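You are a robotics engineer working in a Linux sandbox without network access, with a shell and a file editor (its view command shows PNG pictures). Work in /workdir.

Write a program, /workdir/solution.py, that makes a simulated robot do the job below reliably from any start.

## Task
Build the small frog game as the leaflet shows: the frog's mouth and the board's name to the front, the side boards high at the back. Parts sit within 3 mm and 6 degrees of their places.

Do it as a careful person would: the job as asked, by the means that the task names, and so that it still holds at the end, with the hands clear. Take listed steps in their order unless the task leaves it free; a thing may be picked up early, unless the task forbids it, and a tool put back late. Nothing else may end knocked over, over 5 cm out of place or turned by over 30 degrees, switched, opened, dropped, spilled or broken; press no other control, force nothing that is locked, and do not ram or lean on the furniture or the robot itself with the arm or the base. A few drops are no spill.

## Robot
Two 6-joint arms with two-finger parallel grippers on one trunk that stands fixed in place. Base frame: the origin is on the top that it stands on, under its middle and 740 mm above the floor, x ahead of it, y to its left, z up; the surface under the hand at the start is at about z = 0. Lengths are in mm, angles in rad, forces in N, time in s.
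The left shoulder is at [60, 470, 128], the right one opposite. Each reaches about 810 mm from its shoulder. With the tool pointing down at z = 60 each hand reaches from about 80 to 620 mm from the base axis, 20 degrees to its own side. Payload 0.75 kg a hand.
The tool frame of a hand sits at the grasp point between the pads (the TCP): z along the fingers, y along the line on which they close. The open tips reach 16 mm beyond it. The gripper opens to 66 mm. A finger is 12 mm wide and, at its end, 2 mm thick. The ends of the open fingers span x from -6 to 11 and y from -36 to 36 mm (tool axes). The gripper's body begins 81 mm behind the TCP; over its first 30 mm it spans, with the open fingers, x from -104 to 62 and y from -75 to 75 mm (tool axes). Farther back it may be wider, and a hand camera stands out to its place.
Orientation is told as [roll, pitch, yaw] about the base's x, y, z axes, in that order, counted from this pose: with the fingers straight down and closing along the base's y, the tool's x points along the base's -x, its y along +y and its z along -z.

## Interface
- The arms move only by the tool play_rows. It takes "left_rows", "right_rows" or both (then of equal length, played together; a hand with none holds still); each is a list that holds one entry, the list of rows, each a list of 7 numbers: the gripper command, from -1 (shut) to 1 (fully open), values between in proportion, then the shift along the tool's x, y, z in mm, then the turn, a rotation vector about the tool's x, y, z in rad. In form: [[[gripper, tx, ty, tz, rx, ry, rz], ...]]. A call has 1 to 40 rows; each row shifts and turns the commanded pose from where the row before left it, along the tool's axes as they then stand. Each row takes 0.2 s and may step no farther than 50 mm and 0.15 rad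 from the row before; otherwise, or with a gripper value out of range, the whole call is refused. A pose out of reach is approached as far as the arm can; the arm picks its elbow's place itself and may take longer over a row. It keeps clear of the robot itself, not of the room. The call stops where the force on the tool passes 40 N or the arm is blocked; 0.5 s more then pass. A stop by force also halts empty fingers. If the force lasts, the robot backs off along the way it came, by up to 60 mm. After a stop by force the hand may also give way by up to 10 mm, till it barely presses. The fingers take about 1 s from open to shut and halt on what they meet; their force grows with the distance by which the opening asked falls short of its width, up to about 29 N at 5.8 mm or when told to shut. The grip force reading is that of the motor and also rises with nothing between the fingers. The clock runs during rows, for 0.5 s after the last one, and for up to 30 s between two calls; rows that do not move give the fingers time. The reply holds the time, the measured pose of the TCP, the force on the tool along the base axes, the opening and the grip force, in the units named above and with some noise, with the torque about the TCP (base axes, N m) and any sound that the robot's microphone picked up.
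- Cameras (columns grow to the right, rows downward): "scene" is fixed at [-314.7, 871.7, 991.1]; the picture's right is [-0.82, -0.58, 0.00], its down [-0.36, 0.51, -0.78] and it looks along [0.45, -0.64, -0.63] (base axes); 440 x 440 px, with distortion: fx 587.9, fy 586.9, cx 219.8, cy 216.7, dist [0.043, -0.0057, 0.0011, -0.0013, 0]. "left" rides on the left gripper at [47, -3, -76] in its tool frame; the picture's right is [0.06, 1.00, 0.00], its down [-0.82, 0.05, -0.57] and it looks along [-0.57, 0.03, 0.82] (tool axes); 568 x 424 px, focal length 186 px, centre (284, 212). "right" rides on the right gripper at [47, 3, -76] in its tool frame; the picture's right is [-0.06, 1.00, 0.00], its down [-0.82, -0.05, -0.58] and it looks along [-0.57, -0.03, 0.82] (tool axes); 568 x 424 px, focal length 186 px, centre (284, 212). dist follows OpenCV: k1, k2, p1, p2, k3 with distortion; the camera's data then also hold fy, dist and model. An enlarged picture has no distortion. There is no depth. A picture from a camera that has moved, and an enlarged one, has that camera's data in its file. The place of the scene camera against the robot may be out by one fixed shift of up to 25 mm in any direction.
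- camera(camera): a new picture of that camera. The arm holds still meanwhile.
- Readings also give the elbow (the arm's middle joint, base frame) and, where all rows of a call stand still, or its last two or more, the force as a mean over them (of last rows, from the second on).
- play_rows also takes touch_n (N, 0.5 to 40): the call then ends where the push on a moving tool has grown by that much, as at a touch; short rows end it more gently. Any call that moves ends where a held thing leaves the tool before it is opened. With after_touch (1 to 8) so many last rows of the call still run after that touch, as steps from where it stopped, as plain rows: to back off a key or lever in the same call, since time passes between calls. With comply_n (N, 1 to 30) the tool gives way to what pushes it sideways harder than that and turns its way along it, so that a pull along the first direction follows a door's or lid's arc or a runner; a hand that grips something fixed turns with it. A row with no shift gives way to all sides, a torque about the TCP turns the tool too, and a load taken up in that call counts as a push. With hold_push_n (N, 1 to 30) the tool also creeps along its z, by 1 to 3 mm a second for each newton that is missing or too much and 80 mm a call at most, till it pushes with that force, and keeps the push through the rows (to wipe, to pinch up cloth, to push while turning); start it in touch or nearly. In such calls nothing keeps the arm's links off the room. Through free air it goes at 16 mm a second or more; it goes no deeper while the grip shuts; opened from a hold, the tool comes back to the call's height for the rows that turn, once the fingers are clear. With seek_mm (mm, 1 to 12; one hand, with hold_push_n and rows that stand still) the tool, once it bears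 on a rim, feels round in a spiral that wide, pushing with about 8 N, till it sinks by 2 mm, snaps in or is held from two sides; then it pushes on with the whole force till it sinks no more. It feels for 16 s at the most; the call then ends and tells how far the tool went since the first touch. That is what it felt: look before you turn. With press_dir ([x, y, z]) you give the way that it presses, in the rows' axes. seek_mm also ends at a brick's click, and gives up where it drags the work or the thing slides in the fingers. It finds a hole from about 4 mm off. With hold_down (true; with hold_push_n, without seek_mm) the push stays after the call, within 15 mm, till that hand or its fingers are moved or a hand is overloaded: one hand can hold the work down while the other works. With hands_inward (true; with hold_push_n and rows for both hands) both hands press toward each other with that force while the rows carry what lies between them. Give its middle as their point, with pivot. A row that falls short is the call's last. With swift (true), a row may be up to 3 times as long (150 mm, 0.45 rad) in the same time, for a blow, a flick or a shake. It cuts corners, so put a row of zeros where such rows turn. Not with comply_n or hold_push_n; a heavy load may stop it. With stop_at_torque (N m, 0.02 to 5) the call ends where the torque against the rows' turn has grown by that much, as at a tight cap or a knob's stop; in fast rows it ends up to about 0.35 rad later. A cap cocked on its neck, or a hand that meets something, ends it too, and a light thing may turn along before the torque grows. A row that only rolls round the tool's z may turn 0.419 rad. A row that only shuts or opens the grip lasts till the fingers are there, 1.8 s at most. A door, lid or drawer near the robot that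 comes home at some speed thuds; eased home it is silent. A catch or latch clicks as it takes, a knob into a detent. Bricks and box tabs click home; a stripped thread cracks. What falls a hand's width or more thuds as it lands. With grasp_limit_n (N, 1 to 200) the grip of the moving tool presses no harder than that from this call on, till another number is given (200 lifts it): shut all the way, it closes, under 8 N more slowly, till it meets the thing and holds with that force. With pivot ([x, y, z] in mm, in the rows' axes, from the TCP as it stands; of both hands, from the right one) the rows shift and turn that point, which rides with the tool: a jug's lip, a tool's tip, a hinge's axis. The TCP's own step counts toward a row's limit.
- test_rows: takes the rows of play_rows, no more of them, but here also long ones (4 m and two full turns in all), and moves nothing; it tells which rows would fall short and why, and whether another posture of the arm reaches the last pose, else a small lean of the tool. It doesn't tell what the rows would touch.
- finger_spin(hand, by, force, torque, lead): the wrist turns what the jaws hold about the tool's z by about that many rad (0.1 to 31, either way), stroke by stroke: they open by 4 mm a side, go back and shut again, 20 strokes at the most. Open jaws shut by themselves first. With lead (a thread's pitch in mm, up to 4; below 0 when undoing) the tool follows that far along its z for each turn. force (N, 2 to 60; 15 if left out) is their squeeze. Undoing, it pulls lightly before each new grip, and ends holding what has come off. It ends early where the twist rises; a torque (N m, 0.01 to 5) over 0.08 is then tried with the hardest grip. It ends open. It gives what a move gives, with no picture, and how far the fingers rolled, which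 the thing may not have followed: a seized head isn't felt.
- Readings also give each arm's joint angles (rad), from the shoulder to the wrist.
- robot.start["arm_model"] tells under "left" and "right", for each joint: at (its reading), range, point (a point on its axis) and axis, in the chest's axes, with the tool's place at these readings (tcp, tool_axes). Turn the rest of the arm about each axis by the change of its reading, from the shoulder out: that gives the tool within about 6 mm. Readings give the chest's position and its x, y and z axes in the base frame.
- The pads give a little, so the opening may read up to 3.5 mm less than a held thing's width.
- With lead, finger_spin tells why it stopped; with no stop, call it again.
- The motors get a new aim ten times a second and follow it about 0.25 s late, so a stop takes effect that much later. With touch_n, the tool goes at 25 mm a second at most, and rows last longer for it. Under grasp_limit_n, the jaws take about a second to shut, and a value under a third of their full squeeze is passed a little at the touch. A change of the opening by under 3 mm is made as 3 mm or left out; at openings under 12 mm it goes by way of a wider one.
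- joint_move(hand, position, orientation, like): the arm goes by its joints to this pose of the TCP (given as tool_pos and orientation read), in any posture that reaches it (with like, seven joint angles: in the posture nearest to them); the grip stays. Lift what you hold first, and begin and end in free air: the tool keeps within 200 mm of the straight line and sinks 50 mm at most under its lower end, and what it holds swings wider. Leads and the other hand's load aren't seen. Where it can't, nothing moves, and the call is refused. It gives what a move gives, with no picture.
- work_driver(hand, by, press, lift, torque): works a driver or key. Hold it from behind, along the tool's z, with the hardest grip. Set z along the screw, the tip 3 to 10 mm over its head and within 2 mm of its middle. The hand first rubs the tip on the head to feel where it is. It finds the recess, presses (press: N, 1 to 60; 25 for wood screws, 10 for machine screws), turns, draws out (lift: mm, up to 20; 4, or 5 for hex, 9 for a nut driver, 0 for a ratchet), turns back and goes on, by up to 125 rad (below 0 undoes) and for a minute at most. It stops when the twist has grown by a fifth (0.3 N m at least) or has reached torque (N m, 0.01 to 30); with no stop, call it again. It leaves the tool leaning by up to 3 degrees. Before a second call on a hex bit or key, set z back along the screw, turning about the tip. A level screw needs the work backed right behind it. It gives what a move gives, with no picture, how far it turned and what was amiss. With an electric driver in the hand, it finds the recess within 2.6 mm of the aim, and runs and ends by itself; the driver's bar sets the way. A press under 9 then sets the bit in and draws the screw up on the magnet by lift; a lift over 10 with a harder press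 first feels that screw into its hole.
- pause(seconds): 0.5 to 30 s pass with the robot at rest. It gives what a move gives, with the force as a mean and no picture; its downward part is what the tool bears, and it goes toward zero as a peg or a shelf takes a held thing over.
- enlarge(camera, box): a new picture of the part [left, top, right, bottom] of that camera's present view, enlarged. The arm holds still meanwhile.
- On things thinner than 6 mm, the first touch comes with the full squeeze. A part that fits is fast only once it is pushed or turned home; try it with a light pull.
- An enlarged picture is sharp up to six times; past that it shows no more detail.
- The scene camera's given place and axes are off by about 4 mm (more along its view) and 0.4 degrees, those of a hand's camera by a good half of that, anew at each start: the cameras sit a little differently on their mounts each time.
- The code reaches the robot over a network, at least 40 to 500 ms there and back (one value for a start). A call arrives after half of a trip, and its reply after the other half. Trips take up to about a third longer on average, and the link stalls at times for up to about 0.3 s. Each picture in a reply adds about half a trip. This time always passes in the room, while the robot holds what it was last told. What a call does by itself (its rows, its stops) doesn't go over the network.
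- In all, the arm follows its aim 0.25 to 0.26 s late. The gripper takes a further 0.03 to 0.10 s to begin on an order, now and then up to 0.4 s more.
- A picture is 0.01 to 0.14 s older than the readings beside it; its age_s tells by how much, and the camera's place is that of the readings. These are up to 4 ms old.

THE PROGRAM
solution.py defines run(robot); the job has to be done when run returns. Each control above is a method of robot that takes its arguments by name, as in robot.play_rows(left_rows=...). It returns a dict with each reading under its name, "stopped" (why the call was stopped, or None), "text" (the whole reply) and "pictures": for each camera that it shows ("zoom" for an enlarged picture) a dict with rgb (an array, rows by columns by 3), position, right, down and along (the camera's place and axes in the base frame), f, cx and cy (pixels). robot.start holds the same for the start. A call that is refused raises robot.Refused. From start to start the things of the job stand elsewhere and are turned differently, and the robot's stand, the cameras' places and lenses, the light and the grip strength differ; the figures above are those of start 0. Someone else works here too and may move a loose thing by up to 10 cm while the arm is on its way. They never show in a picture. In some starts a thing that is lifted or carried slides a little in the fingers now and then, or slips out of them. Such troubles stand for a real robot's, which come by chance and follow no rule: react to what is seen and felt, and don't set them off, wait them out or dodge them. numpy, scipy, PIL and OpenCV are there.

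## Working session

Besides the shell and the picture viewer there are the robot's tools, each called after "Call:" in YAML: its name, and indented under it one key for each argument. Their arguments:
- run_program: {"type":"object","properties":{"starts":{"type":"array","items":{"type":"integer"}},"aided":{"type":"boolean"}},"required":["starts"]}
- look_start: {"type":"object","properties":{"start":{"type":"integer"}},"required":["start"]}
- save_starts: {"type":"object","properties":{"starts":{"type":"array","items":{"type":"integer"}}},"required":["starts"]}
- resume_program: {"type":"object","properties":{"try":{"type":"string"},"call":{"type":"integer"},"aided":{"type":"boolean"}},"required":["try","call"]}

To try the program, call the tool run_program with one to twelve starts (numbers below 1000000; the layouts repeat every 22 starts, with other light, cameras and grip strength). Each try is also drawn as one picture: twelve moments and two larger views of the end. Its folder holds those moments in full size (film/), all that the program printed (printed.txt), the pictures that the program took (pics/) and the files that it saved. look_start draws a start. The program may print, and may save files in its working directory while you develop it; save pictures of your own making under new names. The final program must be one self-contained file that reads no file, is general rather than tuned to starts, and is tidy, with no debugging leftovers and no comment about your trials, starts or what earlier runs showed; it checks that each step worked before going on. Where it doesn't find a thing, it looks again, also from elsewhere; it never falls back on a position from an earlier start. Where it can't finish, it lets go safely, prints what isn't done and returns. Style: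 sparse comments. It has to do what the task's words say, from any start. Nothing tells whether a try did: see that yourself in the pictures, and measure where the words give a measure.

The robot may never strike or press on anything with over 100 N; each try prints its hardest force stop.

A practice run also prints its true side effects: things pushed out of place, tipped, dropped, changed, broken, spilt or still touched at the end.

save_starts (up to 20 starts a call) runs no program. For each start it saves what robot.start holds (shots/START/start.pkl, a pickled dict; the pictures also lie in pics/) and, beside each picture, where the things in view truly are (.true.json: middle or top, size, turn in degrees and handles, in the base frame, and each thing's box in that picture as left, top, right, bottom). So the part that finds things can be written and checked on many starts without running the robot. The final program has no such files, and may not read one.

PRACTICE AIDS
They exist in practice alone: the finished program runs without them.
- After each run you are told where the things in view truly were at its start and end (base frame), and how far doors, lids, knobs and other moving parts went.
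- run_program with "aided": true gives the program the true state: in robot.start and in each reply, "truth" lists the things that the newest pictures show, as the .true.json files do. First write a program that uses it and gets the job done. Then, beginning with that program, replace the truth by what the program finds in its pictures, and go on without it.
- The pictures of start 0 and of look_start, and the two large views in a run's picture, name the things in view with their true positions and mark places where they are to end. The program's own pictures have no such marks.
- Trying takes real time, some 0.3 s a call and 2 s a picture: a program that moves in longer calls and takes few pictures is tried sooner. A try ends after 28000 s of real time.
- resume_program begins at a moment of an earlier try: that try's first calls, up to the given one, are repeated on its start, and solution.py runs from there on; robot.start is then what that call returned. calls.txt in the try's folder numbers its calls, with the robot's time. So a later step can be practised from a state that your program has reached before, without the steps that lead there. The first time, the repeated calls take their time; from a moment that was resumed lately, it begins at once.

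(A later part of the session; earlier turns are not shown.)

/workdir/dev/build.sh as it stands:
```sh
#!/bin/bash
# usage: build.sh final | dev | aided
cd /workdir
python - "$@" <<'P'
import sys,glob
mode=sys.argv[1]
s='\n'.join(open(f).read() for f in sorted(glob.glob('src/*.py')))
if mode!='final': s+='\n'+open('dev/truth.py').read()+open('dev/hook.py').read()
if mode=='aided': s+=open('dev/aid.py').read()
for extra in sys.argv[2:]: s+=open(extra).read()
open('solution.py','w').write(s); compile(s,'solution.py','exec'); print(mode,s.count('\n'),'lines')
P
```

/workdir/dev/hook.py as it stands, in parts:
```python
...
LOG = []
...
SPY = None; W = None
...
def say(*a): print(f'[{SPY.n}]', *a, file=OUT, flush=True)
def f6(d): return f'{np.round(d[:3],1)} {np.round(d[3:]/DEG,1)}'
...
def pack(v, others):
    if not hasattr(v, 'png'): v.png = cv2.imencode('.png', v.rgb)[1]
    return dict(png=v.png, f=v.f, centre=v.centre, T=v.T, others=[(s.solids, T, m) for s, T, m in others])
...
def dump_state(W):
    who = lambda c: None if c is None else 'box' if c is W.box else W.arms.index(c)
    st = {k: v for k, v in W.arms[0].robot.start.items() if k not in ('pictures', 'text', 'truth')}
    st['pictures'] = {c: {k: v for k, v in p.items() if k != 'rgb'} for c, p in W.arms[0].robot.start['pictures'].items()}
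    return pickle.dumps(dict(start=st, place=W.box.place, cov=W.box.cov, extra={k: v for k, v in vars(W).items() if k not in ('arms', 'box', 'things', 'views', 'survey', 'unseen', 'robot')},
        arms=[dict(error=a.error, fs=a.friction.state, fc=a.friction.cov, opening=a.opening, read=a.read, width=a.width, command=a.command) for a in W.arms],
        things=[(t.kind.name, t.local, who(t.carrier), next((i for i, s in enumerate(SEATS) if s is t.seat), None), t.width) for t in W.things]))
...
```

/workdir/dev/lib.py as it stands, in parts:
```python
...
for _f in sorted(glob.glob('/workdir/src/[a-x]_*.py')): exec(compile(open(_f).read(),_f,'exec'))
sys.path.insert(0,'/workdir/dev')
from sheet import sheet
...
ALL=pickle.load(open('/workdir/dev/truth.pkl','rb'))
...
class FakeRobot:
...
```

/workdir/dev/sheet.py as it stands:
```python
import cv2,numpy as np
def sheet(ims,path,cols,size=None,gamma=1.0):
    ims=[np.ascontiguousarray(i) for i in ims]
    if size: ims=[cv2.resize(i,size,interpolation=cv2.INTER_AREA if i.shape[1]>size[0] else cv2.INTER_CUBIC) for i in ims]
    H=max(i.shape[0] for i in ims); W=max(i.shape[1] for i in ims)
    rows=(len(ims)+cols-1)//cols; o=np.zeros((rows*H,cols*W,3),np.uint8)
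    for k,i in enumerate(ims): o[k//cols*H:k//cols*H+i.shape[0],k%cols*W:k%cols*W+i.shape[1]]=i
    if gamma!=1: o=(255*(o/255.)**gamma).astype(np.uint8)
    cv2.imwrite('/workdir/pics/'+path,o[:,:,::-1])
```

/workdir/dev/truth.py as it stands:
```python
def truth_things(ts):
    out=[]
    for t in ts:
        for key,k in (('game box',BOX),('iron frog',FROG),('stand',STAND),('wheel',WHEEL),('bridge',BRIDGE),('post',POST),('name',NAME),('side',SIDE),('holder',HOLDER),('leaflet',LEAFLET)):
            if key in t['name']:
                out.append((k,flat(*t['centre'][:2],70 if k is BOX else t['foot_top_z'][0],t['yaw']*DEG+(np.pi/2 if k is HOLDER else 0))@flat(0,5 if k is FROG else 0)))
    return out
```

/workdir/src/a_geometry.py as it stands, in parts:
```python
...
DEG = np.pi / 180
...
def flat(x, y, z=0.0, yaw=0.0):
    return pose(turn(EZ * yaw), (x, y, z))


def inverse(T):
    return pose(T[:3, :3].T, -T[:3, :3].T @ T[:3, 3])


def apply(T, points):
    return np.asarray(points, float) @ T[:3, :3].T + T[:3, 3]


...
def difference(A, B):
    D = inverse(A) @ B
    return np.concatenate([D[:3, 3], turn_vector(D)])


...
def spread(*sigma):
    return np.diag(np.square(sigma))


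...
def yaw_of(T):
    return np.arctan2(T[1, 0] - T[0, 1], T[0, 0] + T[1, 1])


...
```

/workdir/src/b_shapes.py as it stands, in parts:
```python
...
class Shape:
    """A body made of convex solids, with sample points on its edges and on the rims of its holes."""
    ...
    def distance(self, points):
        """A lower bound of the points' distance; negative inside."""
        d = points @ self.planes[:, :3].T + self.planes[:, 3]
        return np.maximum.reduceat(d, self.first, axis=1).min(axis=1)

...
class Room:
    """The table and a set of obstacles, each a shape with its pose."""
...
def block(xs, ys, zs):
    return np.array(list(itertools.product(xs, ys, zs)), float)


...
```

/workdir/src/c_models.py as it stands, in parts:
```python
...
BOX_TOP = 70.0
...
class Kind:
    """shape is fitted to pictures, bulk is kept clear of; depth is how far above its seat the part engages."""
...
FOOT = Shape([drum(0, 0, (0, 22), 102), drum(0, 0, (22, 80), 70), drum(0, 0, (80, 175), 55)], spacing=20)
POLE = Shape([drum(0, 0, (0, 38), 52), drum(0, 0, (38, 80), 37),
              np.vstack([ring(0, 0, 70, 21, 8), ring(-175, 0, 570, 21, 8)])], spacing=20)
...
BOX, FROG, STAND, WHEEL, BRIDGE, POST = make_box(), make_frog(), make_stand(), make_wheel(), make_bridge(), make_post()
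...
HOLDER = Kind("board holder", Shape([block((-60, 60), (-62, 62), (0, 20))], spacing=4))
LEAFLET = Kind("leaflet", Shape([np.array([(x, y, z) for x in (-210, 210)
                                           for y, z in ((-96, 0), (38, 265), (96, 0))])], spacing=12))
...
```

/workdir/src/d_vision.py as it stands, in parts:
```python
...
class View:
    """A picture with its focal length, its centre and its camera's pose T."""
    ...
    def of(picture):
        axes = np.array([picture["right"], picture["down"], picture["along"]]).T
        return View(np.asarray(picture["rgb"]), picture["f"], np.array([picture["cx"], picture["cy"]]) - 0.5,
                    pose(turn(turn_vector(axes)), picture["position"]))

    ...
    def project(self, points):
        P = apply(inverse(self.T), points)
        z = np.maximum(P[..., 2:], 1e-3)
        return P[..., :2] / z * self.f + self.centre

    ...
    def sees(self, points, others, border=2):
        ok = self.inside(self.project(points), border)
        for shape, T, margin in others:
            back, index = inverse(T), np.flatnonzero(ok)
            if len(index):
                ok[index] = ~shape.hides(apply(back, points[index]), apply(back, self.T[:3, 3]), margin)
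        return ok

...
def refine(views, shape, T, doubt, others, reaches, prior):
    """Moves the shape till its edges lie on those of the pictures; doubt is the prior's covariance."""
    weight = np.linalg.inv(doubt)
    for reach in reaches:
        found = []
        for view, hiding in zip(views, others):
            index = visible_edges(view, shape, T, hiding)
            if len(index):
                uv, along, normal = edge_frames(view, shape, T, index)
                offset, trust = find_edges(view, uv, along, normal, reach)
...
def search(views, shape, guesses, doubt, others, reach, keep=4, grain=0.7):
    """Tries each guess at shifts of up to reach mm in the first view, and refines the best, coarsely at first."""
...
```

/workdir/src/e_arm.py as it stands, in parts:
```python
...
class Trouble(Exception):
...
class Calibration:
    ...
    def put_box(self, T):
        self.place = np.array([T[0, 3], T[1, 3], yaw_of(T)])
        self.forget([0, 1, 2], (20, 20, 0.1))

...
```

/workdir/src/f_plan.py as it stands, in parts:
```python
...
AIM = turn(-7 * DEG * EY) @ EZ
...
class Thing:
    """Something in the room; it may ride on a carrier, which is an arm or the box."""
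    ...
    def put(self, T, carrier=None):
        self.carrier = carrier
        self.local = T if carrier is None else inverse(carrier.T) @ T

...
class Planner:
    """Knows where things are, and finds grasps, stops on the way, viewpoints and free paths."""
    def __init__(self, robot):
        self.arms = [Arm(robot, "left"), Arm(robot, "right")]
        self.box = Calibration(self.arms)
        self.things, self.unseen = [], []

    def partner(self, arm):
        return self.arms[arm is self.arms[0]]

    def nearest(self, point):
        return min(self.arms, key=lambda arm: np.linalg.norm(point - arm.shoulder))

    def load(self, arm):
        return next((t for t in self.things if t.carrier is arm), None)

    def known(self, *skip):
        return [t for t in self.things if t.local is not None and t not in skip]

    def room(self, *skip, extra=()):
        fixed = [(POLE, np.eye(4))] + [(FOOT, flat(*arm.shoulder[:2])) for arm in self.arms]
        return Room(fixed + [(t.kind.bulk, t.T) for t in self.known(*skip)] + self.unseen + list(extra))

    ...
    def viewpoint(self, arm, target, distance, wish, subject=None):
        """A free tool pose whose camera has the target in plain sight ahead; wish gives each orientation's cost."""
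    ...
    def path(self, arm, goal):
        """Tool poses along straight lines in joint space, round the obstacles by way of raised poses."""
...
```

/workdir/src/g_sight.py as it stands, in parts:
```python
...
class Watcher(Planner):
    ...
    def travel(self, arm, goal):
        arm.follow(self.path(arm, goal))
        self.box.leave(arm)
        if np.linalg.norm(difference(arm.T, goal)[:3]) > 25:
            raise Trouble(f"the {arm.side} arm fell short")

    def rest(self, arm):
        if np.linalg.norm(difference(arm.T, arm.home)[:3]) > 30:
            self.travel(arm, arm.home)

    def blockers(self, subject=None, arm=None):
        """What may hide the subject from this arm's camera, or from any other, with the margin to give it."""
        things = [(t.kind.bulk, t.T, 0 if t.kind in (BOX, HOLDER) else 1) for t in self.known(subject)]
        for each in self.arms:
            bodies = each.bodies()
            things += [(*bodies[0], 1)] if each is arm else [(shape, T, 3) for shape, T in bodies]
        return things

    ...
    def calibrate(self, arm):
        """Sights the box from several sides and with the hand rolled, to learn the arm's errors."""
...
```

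```bash
cd /workdir && cat > src/h_survey.py <<'P'

# ------------------------------------------------------------------ survey

SPOTS = np.array([(x, y, 20.0) for x in range(0, 700, 60) for y in range(-540, 541, 60)])
TILE = [142, 0, 426, 212]
LOOSE = spread(60, 60, 12, 0.015, 0.015, 0.2)
LOW_THINGS = Shape([block((-100, 900), (-700, 700), (0, 125))], spacing=200)
FAR_THINGS = Shape([block((520, 900), (-330, 330), (0, 280))], spacing=200)


class Surveyor(Watcher):
    """Finds things whose places aren't known."""

    def overviews(self):
        """Pictures of the middle of the table, each with what may hide things in it."""
        robot = self.arms[0].robot
        whole = View.of(robot.start["pictures"]["scene"])
        uv = np.clip(whole.project(block((30, 720), (-300, 340), (0, 150))), 0, whole.size)
        side = np.ptp(uv, axis=0).max()
        corner = np.clip((uv.min(0) + uv.max(0) - side) / 2, 0, whole.size - side)
        reply = robot.enlarge(camera="scene", box=[float(v) for v in (*corner, *(corner + side))])
        yield View.of(reply["pictures"]["zoom"]), None
        for x, arm in itertools.product((300, 420, 200), self.arms):
            if not self.load(arm):
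                self.rest(self.partner(arm))
                goal = self.viewpoint(arm, np.array([x, 0, 90.0]), 340, lambda R: 3 * (1 + R[2, 2]) + R[0, 0])
                if goal is not None:
                    self.travel(arm, goal)
                    yield arm.look(), arm

    def sweep(self, view, arm, kind, xs, ys, z):
        guesses = [flat(x, y, z, yaw) for x in xs for y in ys for yaw in np.arange(48) * np.pi / 24]
        others = [(shape, T, margin + 6) for shape, T, margin in self.blockers(None, arm)] + [(POLE, np.eye(4), 8)]
        return search([view], kind.shape, guesses, LOOSE, [others], 70, keep=12, grain=3)

    def survey(self):
        self.unseen = [(LOW_THINGS, np.eye(4)), (FAR_THINGS, np.eye(4))]
        for arm in self.arms:
            self.rest(arm)
        for view, arm in self.overviews():
            box = self.sweep(view, arm, BOX, (200, 320, 440), (-120, 0, 120), BOX_TOP)
            leaflet = self.sweep(view, arm, LEAFLET, (540, 660), (-120, 0, 120, 240), 0)
            if box.share > 0.55:
                break
        self.box.put_box(box.T)
        self.things.append(Thing(BOX, self.box.T, self.box))
        for arm in self.arms:
            self.calibrate(arm)
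        T = self.box.T @ inverse(box.T) @ leaflet.T
        self.things.append(Thing(LEAFLET, flat(T[0, 3], T[1, 3], 0, yaw_of(T))))
        self.unseen.pop()
        self.scan(self.box.T[:3, 3])
        self.unseen = []

    def scan(self, focus):
        """Looks over the table, outward from the focus, till nothing is missing."""
        todo = SPOTS[np.argsort(np.linalg.norm(SPOTS - focus, axis=1))]
        room = self.room()
        todo = todo[[all(shape.distance(apply(into, [p]))[0] > 10 for shape, into, _ in room.items if shape is not LOW_THINGS) for p in todo]]
        while len(todo):
            spot, todo = todo[0], todo[1:]
            arm = self.nearest(spot)
            if np.linalg.norm(self.partner(arm).T[:3, 3] - spot) < 450:
                self.rest(self.partner(arm))
            goal = self.viewpoint(arm, spot, 300, lambda R: 6 * (1 + (R @ AIM)[2]))
            if goal is not None:
                self.travel(arm, goal)
                view = arm.look(TILE)
                self.discover(arm, view)
                todo = todo[~view.sees(todo, [(s, T, m + 8) for s, T, m in self.blockers(None, arm)], border=45)]
P
cat > dev/aid.py <<'P'

def aided_discover(self, arm, view):
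    LOG.append(dict(tag='tile', kind=None, views=[pack(view, self.blockers(None, arm))], share=0, truth=SPY.truth, call=SPY.n, side=arm.side, box=self.box.T, known=[(t.kind.name, t.T) for t in self.known()]))
    say(f'  #{len(LOG)-1} tile', arm.side, view.T[:3, 3], len(SPY.truth))
    for kind, T in truth_things(SPY.truth):
        if not any(k is kind and np.linalg.norm(U[:3, 3] - T[:3, 3]) < 15 for k, U in SEEN): SEEN.append((kind, T))
SEEN = []
_survey = Surveyor.survey
def aided_survey(self):
    _survey(self)
    for kind, T in SEEN:
        if kind not in (BOX, LEAFLET): self.things.append(Thing(kind, T))
        else: say('SURVEY', kind.name, f6(difference(T, next(t.T for t in self.things if t.kind is kind))))
    say('things', len(self.things), 't', SPY.last['time'])
def aided_again(self, part):
    arm = self.nearest(part.T[:3, 3]); hint = part.T; part.local = None; self.rest(self.partner(arm))
    for dx, dy in ((0, 0), (-90, 0), (90, 0), (0, 150), (0, -150)):
        goal = self.viewpoint(arm, np.array([hint[0, 3] + dx, hint[1, 3] + dy, 75]), 260, lambda R: 6 * (1 + (R @ AIM)[2]))
        if goal is None: continue
        self.travel(arm, goal); aided_discover(self, arm, arm.look(TILE)); LOG[-1]['tag'] = 'lost'
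        ts = [t for t in SPY.truth if [k for k, _ in truth_things([t])] == [part.kind]]
        ts = [t for t in ts if not any(np.linalg.norm(o.T[:2, 3] - t['centre'][:2]) < 15 for o in self.known() if o.kind is part.kind)]
        if ts: break
    say('FIND AGAIN', hint[:3, 3], ts); print('FIND AGAIN', part.kind.name, hint[:3, 3], [(t['centre'], t['tilt']) for t in ts])
    if ts and ts[0]['tilt'] < 5:
        T = truth_things(ts)[0][1]; part.put(T, self.box if T[2, 3] > 50 else None)
    elif ts: self.things.append(Thing(Kind('junk', Shape([block((-35, 35), (-35, 35), (-15, 20))], spacing=20)), flat(*ts[0]['centre'])))
_next = Planner.next_move
def aided_next(self, kind, seats):
    if not any(t.kind is kind and t.seat is None for t in self.known()): raise Trouble('gone')
    return _next(self, kind, seats)
Planner.next_move = aided_next
Surveyor.discover = aided_discover
Surveyor.survey = aided_survey
Surveyor.find_again = aided_again
P
python - <<'P'
import sys; sys.path.insert(0,'/workdir/dev')
from lib import *
from dry import world
# dry run of the scan's viewpoints
import dry
for s in (0,14):
    R=FakeRobot(s); W=Surveyor(R)
    for k,T in truth_things(ALL[s]):
        if k.name=='box': W.box.put_box(T); W.things.append(Thing(BOX,T,W.box))
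        elif k.name=='leaflet': W.things.append(Thing(LEAFLET,T))
    W.unseen=[(LOW_THINGS,np.eye(4)),(FAR_THINGS,np.eye(4))]
    def go(a,T): W.path(a,T); a.read=T
    W.travel=go
    for a in W.arms: W.rest(a)
    W.unseen.pop()
    def look(a):
        return lambda box=None: View(np.zeros((424,568,3),np.uint8),372,np.array([284,424.]),a.T@a.mount)
    for a in W.arms: a.look=look(a)
    n=[]
    W.discover=lambda a,v:n.append((a.side[0],*v.T[:3,3].round().astype(int).tolist(),round(np.arccos(-(a.T[:3,:3]@AIM)[2])/DEG)))
    t0=time.time(); W.scan(W.box.T[:3,3]); print(len(n),n,time.time()-t0)
P
```

```text
153 [('l', 384, 87, 317, 9), ('l', 384, 147, 317, 9), ('l', 217, 240, 318, 7), ('l', 71, 97, 317, 7), ('l', 384, 27, 317, 9), ('l', 34, 94, 318, 7), ('r', 226, -154, 318, 7), ('r', 286, -154, 318, 7), ('l', 397, 210, 318, 7), ('r', 166, -154, 318, 7), ('l', 157, 240, 318, 7), ('l', 97, 180, 318, 7), ('r', 384, -87, 317, 9), ('r', 360, -83, 318, 7), ('l', 214, 326, 318, 7), ('r', 34, -34, 318, 7), ('r', 94, -94, 318, 7), ('l', 274, 326, 318, 7), ('l', 444, 87, 317, 9), ('l', 166, 266, 318, 7), ('l', 444, 147, 317, 9), ('l', 420, 203, 318, 7), ('l', 480, 108, 300, 21), ('l', 97, 240, 318, 7), ('l', 37, 120, 318, 7), ('r', 251, -217, 317, 7), ('l', 326, 314, 318, 7), ('l', 457, 210, 318, 7), ('r', 323, -210, 318, 7), ('r', 384, -147, 317, 9), ('l', 159, 314, 317, 8), ('r', 217, -180, 318, 7), ('r', 444, -87, 317, 9), ('r', 97, -120, 318, 7), ('l', 37, 180, 318, 7), ('r', 334, -206, 318, 7), ('r', 159, -194, 317, 8), ('l', 386, 314, 318, 7), ('l', 457, 270, 318, 7), ('l', 240, 323, 318, 7), ('l', 300, 323, 318, 7), ('l', 97, 300, 318, 7), ('l', 146, 346, 318, 7), ('l', 37, 240, 318, 7), ('r', 444, -147, 317, 9), ('r', 420, -143, 318, 7), ('l', 337, 390, 318, 7), ('r',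 226, -206, 318, 7), ('r', 39, -106, 317, 8), ('l', 157, 360, 318, 7), ('r', 26, -166, 318, 7), ('r', 286, -206, 318, 7), ('r', 217, -240, 318, 7), ('r', 323, -240, 318, 7), ('l', 386, 346, 318, 7), ('l', 23, 270, 318, 7), ('r', 157, -240, 318, 7), ('r', 457, -210, 318, 7), ('l', 251, 383, 317, 7), ('l', 266, 434, 318, 7), ('l', 146, 434, 318, 7), ('r', 37, -180, 318, 7), ('r', 397, -270, 318, 7), ('r', 97, -240, 318, 7), ('l', 323, 420, 318, 7), ('l', 443, 360, 318, 7), ('r', 206, -286, 318, 7), ('r', 266, -286, 318, 7), ('l', 23, 330, 318, 7), ('r', 217, -300, 318, 7), ('r', 517, -210, 318, 7), ('l', 386, 406, 318, 7), ('r', 374, -266, 318, 7), ('r', 457, -270, 318, 7), ('r', 143, -330, 318, 7), ('r', 11, -277, 317, 7), ('r', 542, -211, 300, 21), ('l', 206, 466, 318, 7), ('l', 517, 390, 318, 7), ('l', 314, 446, 318, 7), ('r', 434, -266, 318, 7), ('l', 194, 446, 318, 7), ('r', 97, -300, 318, 7), ('l', 457, 450, 318, 7), ('l', 374, 446, 318, 7), ('r', 517, -270, 318, 7), ('r', 240, -323, 318, 7), ('r', 542, -271, 300, 21), ('r', 300, -323, 318, 7), ('r', 166, -326, 318, 7), ('r', 457, -330, 318, 7), ('l', 434, 446, 318, 7), ('r', 37, -300, 318, 7), ('r', 337, -390, 318, 7), ('r', 157, -360, 318, 7), ('l', 517, 450, 318, 7), ('l', 577, 390, 318, 7), ('r', 550, -158, 297, 23), ('r', 434, -326, 318, 7), ('l', 266, 514, 318, 7), ('l', 469, 517, 317, 7), ('l', 326, 514, 318, 7), ('l', 206, 514, 318, 7), ('r', 577, -270, 318, 7), ('r', 517, -330, 318, 7), ('l', 349, 577, 317, 7), ('r', 602, -271, 300, 21), ('r', 494, -326, 318, 7), ('r', 254, -386, 318, 7), ('l', 577, 450, 318, 7), ('r', 314, -386, 318, 7), ('r', 180, -383, 318, 7), ('l', 434, 506, 318, 7), ('r', -34, -374, 318, 7), ('l', 517, 510, 318, 7), ('l', 602, 451, 300, 21), ('r', 360, -383, 318, 7), ('r', 577, -330, 318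, 7), ('r', 602, -331, 300, 21), ('l', 494, 506, 318, 7), ('r', 434, -386, 318, 7), ('r', 517, -390, 318, 7), ('l', 577, 510, 318, 7), ('l', 613, 394, 315, 10), ('r', 494, -386, 318, 7), ('l', 574, 526, 318, 7), ('r', 266, -454, 318, 7), ('r', 326, -454, 318, 7), ('r', 561, -346, 299, 21), ('r', 206, -454, 318, 7), ('r', 577, -390, 318, 7), ('r', 374, -446, 318, 7), ('r', 517, -450, 318, 7), ('r', 434, -446, 318, 7), ('l', 613, 454, 315, 10), ('l', 561, 526, 317, 8), ('r', 613, -334, 315, 10), ('r', 506, -454, 318, 7), ('r', 589, -457, 317, 7), ('r', 274, -526, 318, 7), ('r', 334, -526, 318, 7), ('r', 214, -526, 318, 7), ('r', 321, -526, 317, 8), ('l', 613, 514, 315, 10), ('r', 493, -454, 315, 10), ('r', 446, -514, 318, 7), ('r', 613, -394, 315, 10), ('r', 506, -514, 318, 7), ('r', 553, -454, 315, 10), ('r', 501, -526, 317, 8), ('r', 613, -454, 315, 10), ('r', 553, -514, 315, 10), ('r', 613, -514, 315, 10)] 31.01866888999939
160 [('l', 444, 87, 317, 9), ('l', 444, 147, 317, 9), ('l', 480, 108, 300, 21), ('l', 286, 206, 318, 7), ('r', 274, -146, 318, 7), ('r', 371, -157, 317, 7), ('l', 334, 266, 318, 7), ('l', 226, 274, 318, 7), ('r', 206, -106, 318, 7), ('l', 131, 97, 317, 7), ('r', 444, -87, 317, 9), ('l', 457, 210, 318, 7), ('r', 384, -147, 317, 9), ('l', 386, 254, 318, 7), ('l', 131, 37, 317, 7), ('l', 94, 94, 318, 7), ('r', 166, -154, 318, 7), ('l', 166, 274, 318, 7), ('l', 120, 217, 318, 7), ('r', 131, -97, 317, 7), ('l', 266, 314, 318, 7), ('r', 286, -146, 318, 7), ('r', 444, -147, 317, 9), ('l', 443, 240, 318, 7), ('l', 394, 314, 318, 7), ('r', 346, -146, 318, 7), ('r', 214, -154, 318, 7), ('l', 277, 300, 318, 7), ('l', 503, 180, 318, 7), ('r', 482, -151, 300, 21), ('l', 60, 97, 318, 7), ('l', 386, 314, 318, 7), ('r', 397, -210, 318, 7), ('l', 60, 157, 318, 7), ('l',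 97, 210, 318, 7), ('r', 94, -94, 318, 7), ('r', 166, -146, 318, 7), ('l', 154, 326, 318, 7), ('l', 46, 214, 318, 7), ('r', 60, -97, 318, 7), ('r', 517, -150, 318, 7), ('l', 517, 270, 318, 7), ('l', 494, 266, 318, 7), ('r', 457, -210, 318, 7), ('r', 300, -203, 318, 7), ('l', 314, 326, 318, 7), ('l', 374, 326, 318, 7), ('r', 360, -203, 318, 7), ('r', 226, -206, 318, 7), ('l', 240, 323, 318, 7), ('r', 94, -154, 318, 7), ('l', 143, 330, 318, 7), ('l', 71, 277, 317, 7), ('r', 71, -157, 317, 7), ('l', 397, 390, 318, 7), ('r', 397, -270, 318, 7), ('l', 39, 106, 317, 8), ('l', 517, 330, 318, 7), ('r', 517, -210, 318, 7), ('l', 203, 390, 318, 7), ('r', 217, -240, 318, 7), ('r', 542, -211, 300, 21), ('l', 37, 180, 318, 7), ('l', 457, 390, 318, 7), ('r', 457, -270, 318, 7), ('r', 97, -180, 318, 7), ('l', 97, 300, 318, 7), ('r', 157, -240, 318, 7), ('l', 83, 360, 318, 7), ('l', 274, 394, 318, 7), ('r', 266, -286, 318, 7), ('l', 334, 394, 318, 7), ('r', 326, -286, 318, 7), ('l', 39, 254, 317, 8), ('r', 39, -134, 317, 8), ('r', 206, -286, 318, 7), ('l', 206, 434, 318, 7), ('r', 542, -271, 300, 21), ('r', 517, -270, 318, 7), ('l', 501, 374, 317, 8), ('r', 434, -266, 318, 7), ('l', 446, 446, 318, 7), ('r', 180, -263, 318, 7), ('l', 206, 446, 318, 7), ('r', 550, -158, 297, 23), ('r', 494, -266, 318, 7), ('l', 469, 383, 317, 7), ('r', 97, -240, 318, 7), ('r', 37, -180, 318, 7), ('l', 26, 274, 318, 7), ('r', 83, -300, 318, 7), ('r', 561, -254, 317, 8), ('r', 552, -180, 300, 21), ('r', 334, -374, 318, 7), ('l', 289, 443, 317, 7), ('l', 349, 443, 317, 7), ('r', 394, -374, 318, 7), ('l', 529, 383, 317, 7), ('r', 501, -314, 317, 8), ('r', 274, -374, 318, 7), ('l', 263, 450, 318, 7), ('l', 397, 450, 318, 7), ('r', 381, -374, 317, 8), ('r', 14, -206, 318, 7), ('l', 34, 346, 318, 7), ('r', 143,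 -360, 318, 7), ('l', 166, 514, 318, 7), ('r', 94, -286, 318, 7), ('l', 466, 514, 318, 7), ('r', 441, -374, 317, 8), ('r', 552, -240, 300, 21), ('r', 561, -314, 317, 8), ('l', 553, 446, 315, 10), ('r', 154, -346, 318, 7), ('l', 529, 443, 317, 7), ('r', 501, -374, 317, 8), ('r', 14, -266, 318, 7), ('r', 289, -383, 317, 7), ('l', 323, 510, 318, 7), ('r', 349, -383, 317, 7), ('l', 383, 510, 318, 7), ('l', 263, 510, 318, 7), ('r', 263, -390, 318, 7), ('r', 397, -390, 318, 7), ('l', 397, 510, 318, 7), ('l', 613, 446, 315, 10), ('r', 550, -314, 299, 22), ('l', 180, 577, 318, 7), ('r', 214, -434, 318, 7), ('r', 561, -374, 317, 8), ('l', 553, 506, 315, 10), ('l', 506, 566, 318, 7), ('r', 506, -446, 318, 7), ('r', 14, -326, 318, 7), ('l', 529, 503, 317, 7), ('r', 529, -383, 317, 7), ('r', 323, -450, 318, 7), ('r', 334, -506, 318, 7), ('r', 621, -374, 317, 8), ('l', 613, 506, 315, 10), ('r', 266, -506, 318, 7), ('r', 373, -506, 315, 10), ('r', 553, -446, 315, 10), ('l', 589, 503, 317, 7), ('r', 194, -514, 318, 7), ('r', 433, -506, 315, 10), ('r', 493, -506, 315, 10), ('l', 613, 566, 315, 10), ('r', 613, -446, 315, 10), ('r', 323, -510, 318, 7), ('r', 383, -510, 318, 7), ('r', 263, -510, 318, 7), ('r', 397, -510, 318, 7), ('r', 553, -506, 315, 10), ('r', 180, -577, 318, 7), ('r', 457, -510, 318, 7), ('r', 613, -506, 315, 10), ('r', 529, -503, 317, 7), ('r', 589, -503, 317, 7), ('r', 613, -566, 315, 10)] 34.05989718437195
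```

```bash
cd /workdir && cat > dev/sub.py <<'P'
def sub(p,*pairs):
    p='/workdir/'+p; s=open(p).read()
    for a,b in pairs:
        assert s.count(a)==1,(p,a,s.count(a))
        s=s.replace(a,b)
    open(p,'w').write(s)
P
python - <<'P'
import sys; sys.path.insert(0,'/workdir/dev')
from sub import sub
sub('src/g_sight.py',
("def blockers(self, subject=None, arm=None):","def blockers(self, subject, arm, margin=0):"),
("0 if t.kind in (BOX, HOLDER) else 1) for t","margin + (t.kind not in (BOX, HOLDER))) for t"),
("[(shape, T, 3) for shape, T in bodies]\n        return things","[(shape, T, margin + 3) for shape, T in bodies]\n        return things + [(shape, T, margin + 3) for shape, T in self.fixed]"))
sub('src/f_plan.py',
("""        fixed = [(POLE, np.eye(4))] + [(FOOT, flat(*arm.shoulder[:2])) for arm in self.arms]
        return Room(fixed + [""","""        return Room(self.fixed + ["""),
("        self.things, self.unseen = [], []\n","        self.fixed = [(POLE, np.eye(4))] + [(FOOT, flat(*arm.shoulder[:2])) for arm in self.arms]\n        self.things, self.unseen = [], []\n"))
sub('src/h_survey.py',
("""        others = [(shape, T, margin + 6) for shape, T, margin in self.blockers(None, arm)] + [(POLE, np.eye(4), 8)]
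        return search([view], kind.shape, guesses, LOOSE, [others], 70""","""        return search([view], kind.shape, guesses, LOOSE, [self.blockers(None, arm, 5)], 70"""),
("[(s, T, m + 8) for s, T, m in self.blockers(None, arm)], border=45","self.blockers(None, arm, 4), border=40"),
("distance(apply(into, [p]))[0] > 10","distance(apply(into, [p]))[0] > 25"))
sub('dev/hook.py',("'unseen', 'robot')","'unseen', 'fixed', 'robot')"))
P
cat > dev/x_scan.py <<'P'
import sys; sys.path.insert(0,'/workdir/dev')
from lib import *
for s in (0,14):
    R=FakeRobot(s); W=Surveyor(R)
    for k,T in truth_things(ALL[s]):
        if k.name=='box': W.box.put_box(T); W.things.append(Thing(BOX,T,W.box))
        elif k.name=='leaflet': W.things.append(Thing(LEAFLET,T))
    W.unseen=[(LOW_THINGS,np.eye(4)),(FAR_THINGS,np.eye(4))]
    def go(a,T): W.path(a,T); a.read=T
    W.travel=go
    for a in W.arms: W.rest(a)
    W.unseen.pop()
    def look(a):
        return lambda box=None: View(np.zeros((424,568,3),np.uint8),372,np.array([284,424.]),a.T@a.mount)
    for a in W.arms: a.look=look(a)
    n=[]
    W.discover=lambda a,v:n.append((a.side[0],*v.T[:2,3].round().astype(int).tolist()))
    t0=time.time(); W.scan(W.box.T[:3,3]); print(len(n),str(n)[:700],time.time()-t0)
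P
python dev/x_scan.py
```

```text
25 [('l', 384, 87), ('l', 34, 34), ('r', 226, -154), ('l', 397, 210), ('l', 240, 263), ('l', 34, 214), ('r', 444, -87), ('r', 97, -120), ('r', 397, -210), ('r', 240, -203), ('l', 323, 420), ('l', 203, 480), ('l', 517, 390), ('r', 490, -218), ('r', 457, -330), ('r', 37, -300), ('r', 83, -360), ('r', 274, -394), ('l', 506, 514), ('l', 553, 454), ('r', 561, -346), ('r', 529, -457), ('r', 386, -514), ('r', 501, -526), ('r', 613, -514)] 5.122507810592651
24 [('l', 444, 87), ('l', 94, 34), ('r', 444, -87), ('l', 386, 254), ('r', 166, -154), ('l', 266, 314), ('r', 334, -206), ('l', 159, 254), ('r', 219, -254), ('r', 266, -314), ('l', 39, 254), ('r', 0, -157), ('l', 206, 434), ('r', 492, -180), ('l', 446, 434), ('r', 86, -214), ('r', 441, -374), ('r', 274, -434), ('l', 383, 540), ('l', 613, 394), ('l', 214, 526), ('r', 561, -374), ('r', 323, -510), ('r', 613, -506)] 5.237002372741699
```

```bash
cd /workdir && dev/build.sh aided
```

```text
aided 1503 lines
```

Call:
run_program:
  starts: [1,2,4]
  aided: true

```text
start 1: the program ran to its end; ended at 145 s after 67 calls; force stops 1, the hardest at 40 N; side effects: none; picture: runs/017_start1/film.png
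truly, at the start (base frame, mm): frog game box middle [325.0, 11.0, 44.0], turned -88.0 degrees; grooved corner post middle [387.0, -355.0, 35.0], turned 136.0 degrees; grooved corner post middle [347.0, -492.0, 35.0], turned -84.0 degrees; grooved corner post middle [529.0, -267.0, 35.0], turned 89.0 degrees; grooved corner post middle [299.0, -321.0, 35.0], turned 130.0 degrees; green name board middle [280.0, 364.0, 60.0], turned 1.0 degrees; red side board middle [281.0, 316.0, 40.0], turned 1.0 degrees; red side board middle [282.0, 268.0, 40.0], turned 1.0 degrees; green iron frog middle [184.0, -271.0, 30.0], turned -66.0 degrees; black mill stand middle [375.0, -244.0, 22.0], turned -91.0 degrees; brass paddle wheel middle [439.0, -422.0, 15.0], turned -26.0 degrees; black iron bridge middle [187.0, -422.0, 19.0], turned 138.0 degrees; black iron bridge middle [140.0, -111.0, 19.0], turned 107.0 degrees; frog game leaflet middle [611.0, 69.0, 133.0], turned -85.0 degrees; wooden board holder middle [281.0, 316.0, 10.0], turned -89.0 degrees
truly, at the end (base frame, mm): frog game box middle [325.0, 11.0, 44.0], turned -88.0 degrees; grooved corner post middle [387.0, -355.0, 35.0], turned 136.0 degrees; grooved corner post middle [347.0, -492.0, 35.0], turned -84.0 degrees; grooved corner post middle [529.0, -267.0, 35.0], turned 89.0 degrees; grooved corner post middle [299.0, -321.0, 35.0], turned 130.0 degrees; green name board middle [280.0, 364.0, 60.0], turned 1.0 degrees; red side board middle [281.0, 316.0, 40.0], turned 1.0 degrees; red side board middle [282.0, 268.0, 40.0], turned 1.0 degrees; green iron frog middle [184.0, -271.0, 30.0], turned -66.0 degrees; black mill stand middle [375.0, -244.0, 22.0], turned -91.0 degrees; brass paddle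 wheel middle [439.0, -422.0, 15.0], turned -26.0 degrees; black iron bridge middle [187.0, -422.0, 19.0], turned 138.0 degrees; black iron bridge middle [140.0, -111.0, 19.0], turned 107.0 degrees; wooden board holder middle [281.0, 316.0, 10.0], turned -89.0 degrees
 _follow(s, poses, free)
    ~~~~~~~^^^^^^^^^^^^^^^^
  File "solution.py", line 678, in follow
    self.play(commands)
    ~~~~~~~~~^^^^^^^^^^
  File "solution.py", line 666, in play
    raise Stopped(reply["stopped"])
<run_path>.Stopped: stopped in row 9 (right hand): the force on the tool passed its limit at 40 N (the readings are from after the stop); the commanded pose is now the measured one

calls 67 pics 30 real 102 cpu 14

start 2: the program ran to its end; ended at 758 s after 402 calls; force stops 0; side effects: none; picture: runs/017_start2/film.png
truly, at the start (base frame, mm): frog game box middle [347.0, 50.0, 44.0], turned -91.0 degrees; grooved corner post middle [451.0, -190.0, 35.0], turned -124.0 degrees; grooved corner post middle [107.0, -227.0, 35.0], turned 47.0 degrees; grooved corner post middle [295.0, -276.0, 35.0], turned 41.0 degrees; grooved corner post middle [451.0, -267.0, 35.0], turned 22.0 degrees; green name board middle [299.0, 413.0, 60.0], turned -15.0 degrees; red side board middle [287.0, 366.0, 40.0], turned -15.0 degrees; red side board middle [275.0, 320.0, 40.0], turned -15.0 degrees; green iron frog middle [292.0, -178.0, 30.0], turned -77.0 degrees; black mill stand middle [334.0, -423.0, 22.0], turned 5.0 degrees; brass paddle wheel middle [172.0, -361.0, 15.0], turned 105.0 degrees; black iron bridge middle [386.0, -309.0, 19.0], turned -142.0 degrees; black iron bridge middle [142.0, -66.0, 19.0], turned 114.0 degrees; wooden board holder middle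 [287.0, 366.0, 10.0], turned -105.0 degrees; frog game leaflet middle [652.0, 120.0, 133.0], turned -87.0 degrees
truly, at the end (base frame, mm): frog game box middle [347.0, 50.0, 44.0], turned -91.0 degrees; grooved corner post middle [141.0, 4.0, 35.0], turned -1.0 degrees; grooved corner post middle [107.0, -227.0, 35.0], turned 47.0 degrees; grooved corner post middle [295.0, -276.0, 35.0], turned 41.0 degrees; grooved corner post middle [451.0, -267.0, 35.0], turned 22.0 degrees; green name board middle [299.0, 413.0, 60.0], turned -15.0 degrees; red side board middle [287.0, 366.0, 40.0], turned -15.0 degrees; red side board middle [275.0, 320.0, 40.0], turned -15.0 degrees; green iron frog middle [356.0, 50.0, 100.0], turned -90.0 degrees; black mill stand middle [283.0, 51.0, 92.0], turned -91.0 degrees; brass paddle wheel middle [172.0, -361.0, 15.0], turned 105.0 degrees; black iron bridge middle [386.0, -309.0, 19.0], turned -142.0 degrees; black iron bridge middle [142.0, -66.0, 19.0], turned 114.0 degrees; wooden board holder middle [287.0, 366.0, 10.0], turned -105.0 degrees
the paddle wheel was missed
the right arm fell short
the right arm fell short
the right arm fell short
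the right arm fell short
the right arm fell short
the right arm fell short
the right arm fell short
the right arm fell short
the right arm fell short
the right arm fell short
the right arm fell short
the right arm fell short
the right arm fell short
the right arm fell short
the right arm fell short
the right arm fell short
the right arm fell short
the right arm fell short
the right arm fell short
the right arm fell short
the right arm fell short
the right arm fell short
the right arm fell short
the right arm fell short
the post won't go in
the right arm fell short
the right arm fell short
the right arm fell short
the right arm fell short
the right arm fell short
the right arm fell short
the right arm fell short
the right arm fell short
the right arm fell short
the right arm fell short
the right arm fell short
the right arm fell short
the right arm fell short
the right arm fell short
the right arm fell short
the right arm fell short
the right arm fell short
the right arm fell short
the right arm fell short
the right arm fell short
the right arm fell short
the right arm fell short
the right arm fell short
the right arm fell short
the right arm fell short
the right arm fell short
the right arm fell short
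the right arm fell short
the right arm fell short
the right arm fell short
the right arm fell short
the right arm fell short
the right arm fell short
the right arm fell short
the right arm fell short
the right arm fell short
the right arm fell short
the right arm fell short
the right arm fell short
the right arm fell short
the right arm fell short
the right arm fell short
the right arm fell short
       ~~~~~~~^^
  File "solution.py", line 1360, in build
    self.rest(arm)
    ~~~~~~~~~^^^^^
  File "solution.py", line 1060, in rest
    self.travel(arm, arm.home)
    ~~~~~~~~~~~^^^^^^^^^^^^^^^
  File "solution.py", line 1414, in g
    r = f(s, *a, **k)
  File "solution.py", line 1056, in travel
    raise Trouble(f"the {arm.side} arm fell short")
<run_path>.Trouble: the right arm fell short

calls 402 pics 64 real 671 cpu 170

start 4: the program ran to its end; ended at 1088 s after 549 calls; force stops 0; side effects: fg side1 is still touched; picture: runs/017_start4/film.png
truly, at the start (base frame, mm): frog game box middle [278.0, 29.0, 44.0], turned -176.0 degrees; grooved corner post middle [278.0, -348.0, 35.0], turned -50.0 degrees; grooved corner post middle [366.0, -203.0, 35.0], turned 77.0 degrees; grooved corner post middle [404.0, -451.0, 35.0], turned 139.0 degrees; grooved corner post middle [428.0, -170.0, 35.0], turned 176.0 degrees; green name board middle [392.0, 355.0, 60.0], turned -3.0 degrees; red side board middle [389.0, 307.0, 40.0], turned -3.0 degrees; red side board middle [386.0, 259.0, 40.0], turned -3.0 degrees; green iron frog middle [241.0, -248.0, 30.0], turned -115.0 degrees; black mill stand middle [378.0, -301.0, 22.0], turned -147.0 degrees; brass paddle wheel middle [531.0, -455.0, 15.0], turned -108.0 degrees; black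 iron bridge middle [275.0, -163.0, 19.0], turned -26.0 degrees; black iron bridge middle [215.0, -444.0, 19.0], turned -21.0 degrees; frog game leaflet middle [624.0, -29.0, 133.0], turned -79.0 degrees; wooden board holder middle [389.0, 307.0, 10.0], turned -93.0 degrees
truly, at the end (base frame, mm): frog game box middle [278.0, 29.0, 44.0], turned -176.0 degrees; grooved corner post middle [143.0, -99.0, 105.0], turned -176.0 degrees; grooved corner post middle [412.0, 156.0, 105.0], turned -88.0 degrees; grooved corner post middle [126.0, 137.0, 105.0], turned -86.0 degrees; grooved corner post middle [429.0, -78.0, 105.0], turned -176.0 degrees; green name board middle [229.0, -27.0, 121.0], turned -115.0 degrees; red side board middle [389.0, 307.0, 40.0], turned -3.0 degrees; red side board middle [276.0, 473.0, 260.0], turned -180.0 degrees; green iron frog middle [278.0, 21.0, 100.0], turned -176.0 degrees; black mill stand middle [272.0, 94.0, 92.0], turned -176.0 degrees; brass paddle wheel middle [531.0, -455.0, 15.0], turned -108.0 degrees; black iron bridge middle [365.0, 95.0, 89.0], turned -175.0 degrees; black iron bridge middle [181.0, 82.0, 89.0], turned -176.0 degrees; wooden board holder middle [389.0, 307.0, 10.0], turned -92.0 degrees
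the right arm fell short
the right arm fell short
the right arm fell short
the right arm fell short
the right arm fell short
the right arm fell short
the right arm fell short
the right arm fell short
the right arm fell short
the right arm fell short
the right arm fell short
the name board was missed
the board isn't seen in the hand
the board isn't seen in the hand
the board isn't seen in the hand
the board isn't seen in the hand
the board isn't seen in the hand
the board isn't seen in the hand
the board isn't seen in the hand
the board isn't seen in the hand
the board isn't seen in the hand
FIND AGAIN side board [386. 259.   6.] [([387.0, 260.0, 40.0], 0)]
no way to bring the side board to its seat
FIND AGAIN name board [288.7 254.9 165.4] [([229.0, -27.0, 121.0], 30)]
the side board won't go in
the side board has shifted in the hand
the side board won't go in
the side board has shifted in the hand
no way to bring the side board to its seat
no way to bring the side board to its seat
no way to bring the side board to its seat
no way to bring the side board to its seat
no way to bring the side board to its seat
no way to bring the side board to its seat
calls 549 pics 159 real 1138 cpu 107
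```

```bash
cd /workdir; ls -la --time-style=full-iso runs/017*/log.txt runs/017*/film.png; grep -v "tile" runs/017_start1/log.txt | cut -c1-210 | head -70
```

```text
-rw-r--r-- 1 agent agent 1378813 1970-01-01 00:00:00.000000000 +0000 runs/017_start1/film.png
-rw-r--r-- 1 agent agent    6852 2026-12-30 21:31:12.733638542 +0000 runs/017_start1/log.txt
-rw-r--r-- 1 agent agent 1297654 1970-01-01 00:00:00.000000000 +0000 runs/017_start2/film.png
-rw-r--r-- 1 agent agent   22534 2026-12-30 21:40:42.001578853 +0000 runs/017_start2/log.txt
-rw-r--r-- 1 agent agent 1417071 1970-01-01 00:00:00.000000000 +0000 runs/017_start4/film.png
-rw-r--r-- 1 agent agent   37630 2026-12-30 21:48:28.912596231 +0000 runs/017_start4/log.txt
[1]  travel left [289.9 470.1 270. ] off [-3.5  1.7 -2.8] [0.1 0.3 0.2]
[2]  travel right [ 289.9 -469.9  270. ] off [-1.6  0.3 -1. ] [-0.   0.4  0.1]
[3]   #0 sweep box share 0.79 n 803 moved [111.  147.7   4.3] [  0.1   0.2 -88.1] | vs truth [-17.2 -13.4   4.3] [-0.1  0.2 -0.1]
[3]   #1 sweep leaflet share 0.73 n 114 moved [ 47.6 216.1  15. ] [ -2.1   0.8 -85.6] 
[4]  travel left [329.9  81.2 239.5] off [ 4.9 -3.7  5.7] [ 0.   1.3 -0.2]
[5]   #2 sight_box box share 0.93 n 545 moved [15.5 17.9 -0.3] [ 2.4  0.9 -0.4] | vs truth [-1.7  4.5 -0.3] [ 2.4  0.9 -0.5]
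[6]  travel left [273.5  43.  193.2] off [ 0.1  0.4 -2.3] [-0.3 -0.1  0.3]
[7]   #3 sight_box box share 0.95 n 481 moved [0.1 5.4 1. ] [ 0.1 -0.4 -0.2] | vs truth [ 2.8 -3.6  1. ] [ 0.1 -0.4 -0.8]
[8]  travel left [304.6  67.6 191.1] off [-0.3 -0.2 -0.6] [0.  0.2 0.3]
[9]   #4 sight_box box share 0.92 n 481 moved [ 1.9 -1.   0.1] [-0.1  0.1 -0.1] | vs truth [  7.8 -10.9   0.1] [-0.1  0.1 -2.1]
[10]  travel left [293.8  50.6 224.4] off [0.1 0.2 1.4] [-0.1  0.3 -0.5]
[11]   #5 sight_box box share 0.94 n 475 moved [ 0.1 -0.2 -0. ] [-0.2 -0.1 -0. ] | vs truth [ 3.6 -7.6 -0. ] [-0.2 -0.1 -1.7]
[12]  travel left [289.9 470.1 270. ] off [-3.2  0.4 -3.6] [ 0.1 -1.2  0.3]
[13]  travel right [338.7 -44.6 239.3] off [ 0.2 -0.6  8.3] [0.1 1.3 0.2]
[14]   #6 sight_box box share 0.88 n 592 moved [-0.1  7.9 -0.1] [ 1.3 -0.4  4.1] | vs truth [ 3.4  0.6 -0.1] [ 1.3 -0.5  2.4]
[15]  travel right [280.5 -22.6 192.8] off [ 2.6 -0.3  0.8] [0.4 0.1 0. ]
[16]   #7 sight_box box share 0.90 n 482 moved [-2.6  0.5  1. ] [-0.5  0.4  0. ] | vs truth [-2.4  0.2  1. ] [-0.5  0.4 -0.7]
[17]  travel right [317.6 -52.4 190.8] off [ 1.7 -0.  -0.5] [ 0.2  0.3 -0.6]
[18]   #8 sight_box box share 0.93 n 508 moved [-0.5  1.  -0. ] [-0.2 -0.   0.1] | vs truth [-0.5  2.1 -0. ] [-0.2 -0.  -0.3]
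[19]  travel right [303.1 -30.4 224.5] off [-0.1 -1.1  0.4] [0.3 0.1 0.5]
[20]   #9 sight_box box share 0.91 n 483 moved [-0.   0.2  0.4] [-0.1  0.  -0.1] | vs truth [0.2 1.4 0.4] [-0.1  0.  -0.4]
[21]  travel right [ 289.9 -469.9  270. ] off [-0.6  1.7 -4.7] [ 0.1 -1.  -0.5]
[22]  travel right [ 310.1 -173.9  241.6] off [ 1.1 -2.3  4.3] [-0.1  0.9 -0.1]
[24]  travel right [152.8 -56.2 232.2] off [-1.2  0.8  0. ] [-0.3  0.1  0.2]
[26]  travel right [ 289.9 -469.9  270. ] off [ 0.6  1.7 -3.8] [ 0.1 -0.6  0.3]
[27]  travel left [308.6 235.6 242. ] off [2.3 0.6 2.7] [0.1 1.  0. ]
[29]  travel right [ 446.4 -235.6  232.2] off [-3.4  1.4  4.8] [ 0.5 -0.7 -0.1]
[31]  travel left [183.  179.2 233.1] off [ 3.3  1.9 -0.2] [-0.2 -0.5 -0.3]
[33]  travel left [289.9 470.1 270. ] off [-5.   0.6 -2.8] [ 0.6 -0.4 -0. ]
[34]  travel right [ 184.7 -182.8  232.2] off [-0.1  1.1 -1.5] [-0.5 -0.2  0.4]
[36]  travel right [ 249.5 -306.9  241.6] off [ 1.2  0.3 -0.8] [-0.3 -0.2 -0.6]
[38]  travel left [271.1 414.8 233.1] off [0.5 1.4 0.3] [-0.3 -0.3  0.1]
[40]  travel left [ 62.6 183.  233.2] off [2.1 4.7 3.3] [-0.5 -0.1 -0.3]
[42]  travel right [ 366.1 -370.1  241.6] off [-0.8 -2.4  3. ] [0.6 0.2 0.3]
[44]  travel left [289.9 470.1 270. ] off [-2.3  0.5  1.7] [0.5 0.4 0.1]
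[45]  travel right [  64.7 -182.8  232.2] off [ 0.2  1.5 -1.7] [-0.5 -0.1 -0.1]
[47]  travel left [447.  413.6 233.1] off [ 2.4 -1.8  0.9] [-0.3 -0.2  0. ]
[49]  travel right [ 601.7 -278.4  210.1] off [-4.3  2.   3.6] [ 0.6 -0.7  0.4]
[51]  travel right [ 473.1 -369.5  241.6] off [3.5 0.3 0.4] [-0.1  0.2 -0.6]
[53]  travel left [293.8 487.3 242. ] off [-1.2 -0.  -2.6] [1.1 0.5 0.2]
[55]  travel left [598.  364.4 233.4] off [4.3 3.8 5.3] [-0.5 -0.5  0.6]
[57]  travel right [  36.7 -307.7  232.5] off [ 2.1 -3.7  0.3] [-0.9 -0.9 -0. ]
[59]  travel right [ 596.6 -366.1  232.6] off [ 2.4 -1.7 11.3] [ 0.7 -1.  -0.3]
[61]  travel right [ 409.9 -486.1  241.6] off [-0.1 -3.5  0.5] [-0.2  0.4  0.2]
[63]  travel left [531.4 484.4 242. ] off [-0.6 -2.8  4.1] [-0.3 -0.5 -1. ]
[65]  travel right [ 228.4 -541.8  241.6] off [-0.9  0.3 -1.6] [-0.8  0.6  0.2]
[67] STOP stopped in row 9 (right hand): the force on the tool passed its limit at 40 N (the readings are from after the stop); the commanded pose is now the measured one [535.5, 484.6, 240.1] [440.0, -541.5, 2
[67] Traceback (most recent call last):
  File "solution.py", line 1464, in run
    try: main(W)
         ~~~~^^^
  File "solution.py", line 1458, in main
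    def main(W): W.build()
                 ~~~~~~~^^
  File "solution.py", line 1349, in build
    self.survey()
    ~~~~~~~~~~~^^
  File "solution.py", line 1478, in aided_survey
    _survey(self)
    ~~~~~~~^^^^^^
  File "solution.py", line 1184, in survey
    self.scan(self.box.T[:3, 3])
    ~~~~~~~~~^^^^^^^^^^^^^^^^^^^
  File "solution.py", line 1199, in scan
    self.travel(arm, goal)
    ~~~~~~~~~~~^^^^^^^^^^^
  File "solution.py", line 1414, in g
    r = f(s, *a, **k)
  File "solution.py", line 1053, in travel
    arm.follow(self.path(arm, goal))
```

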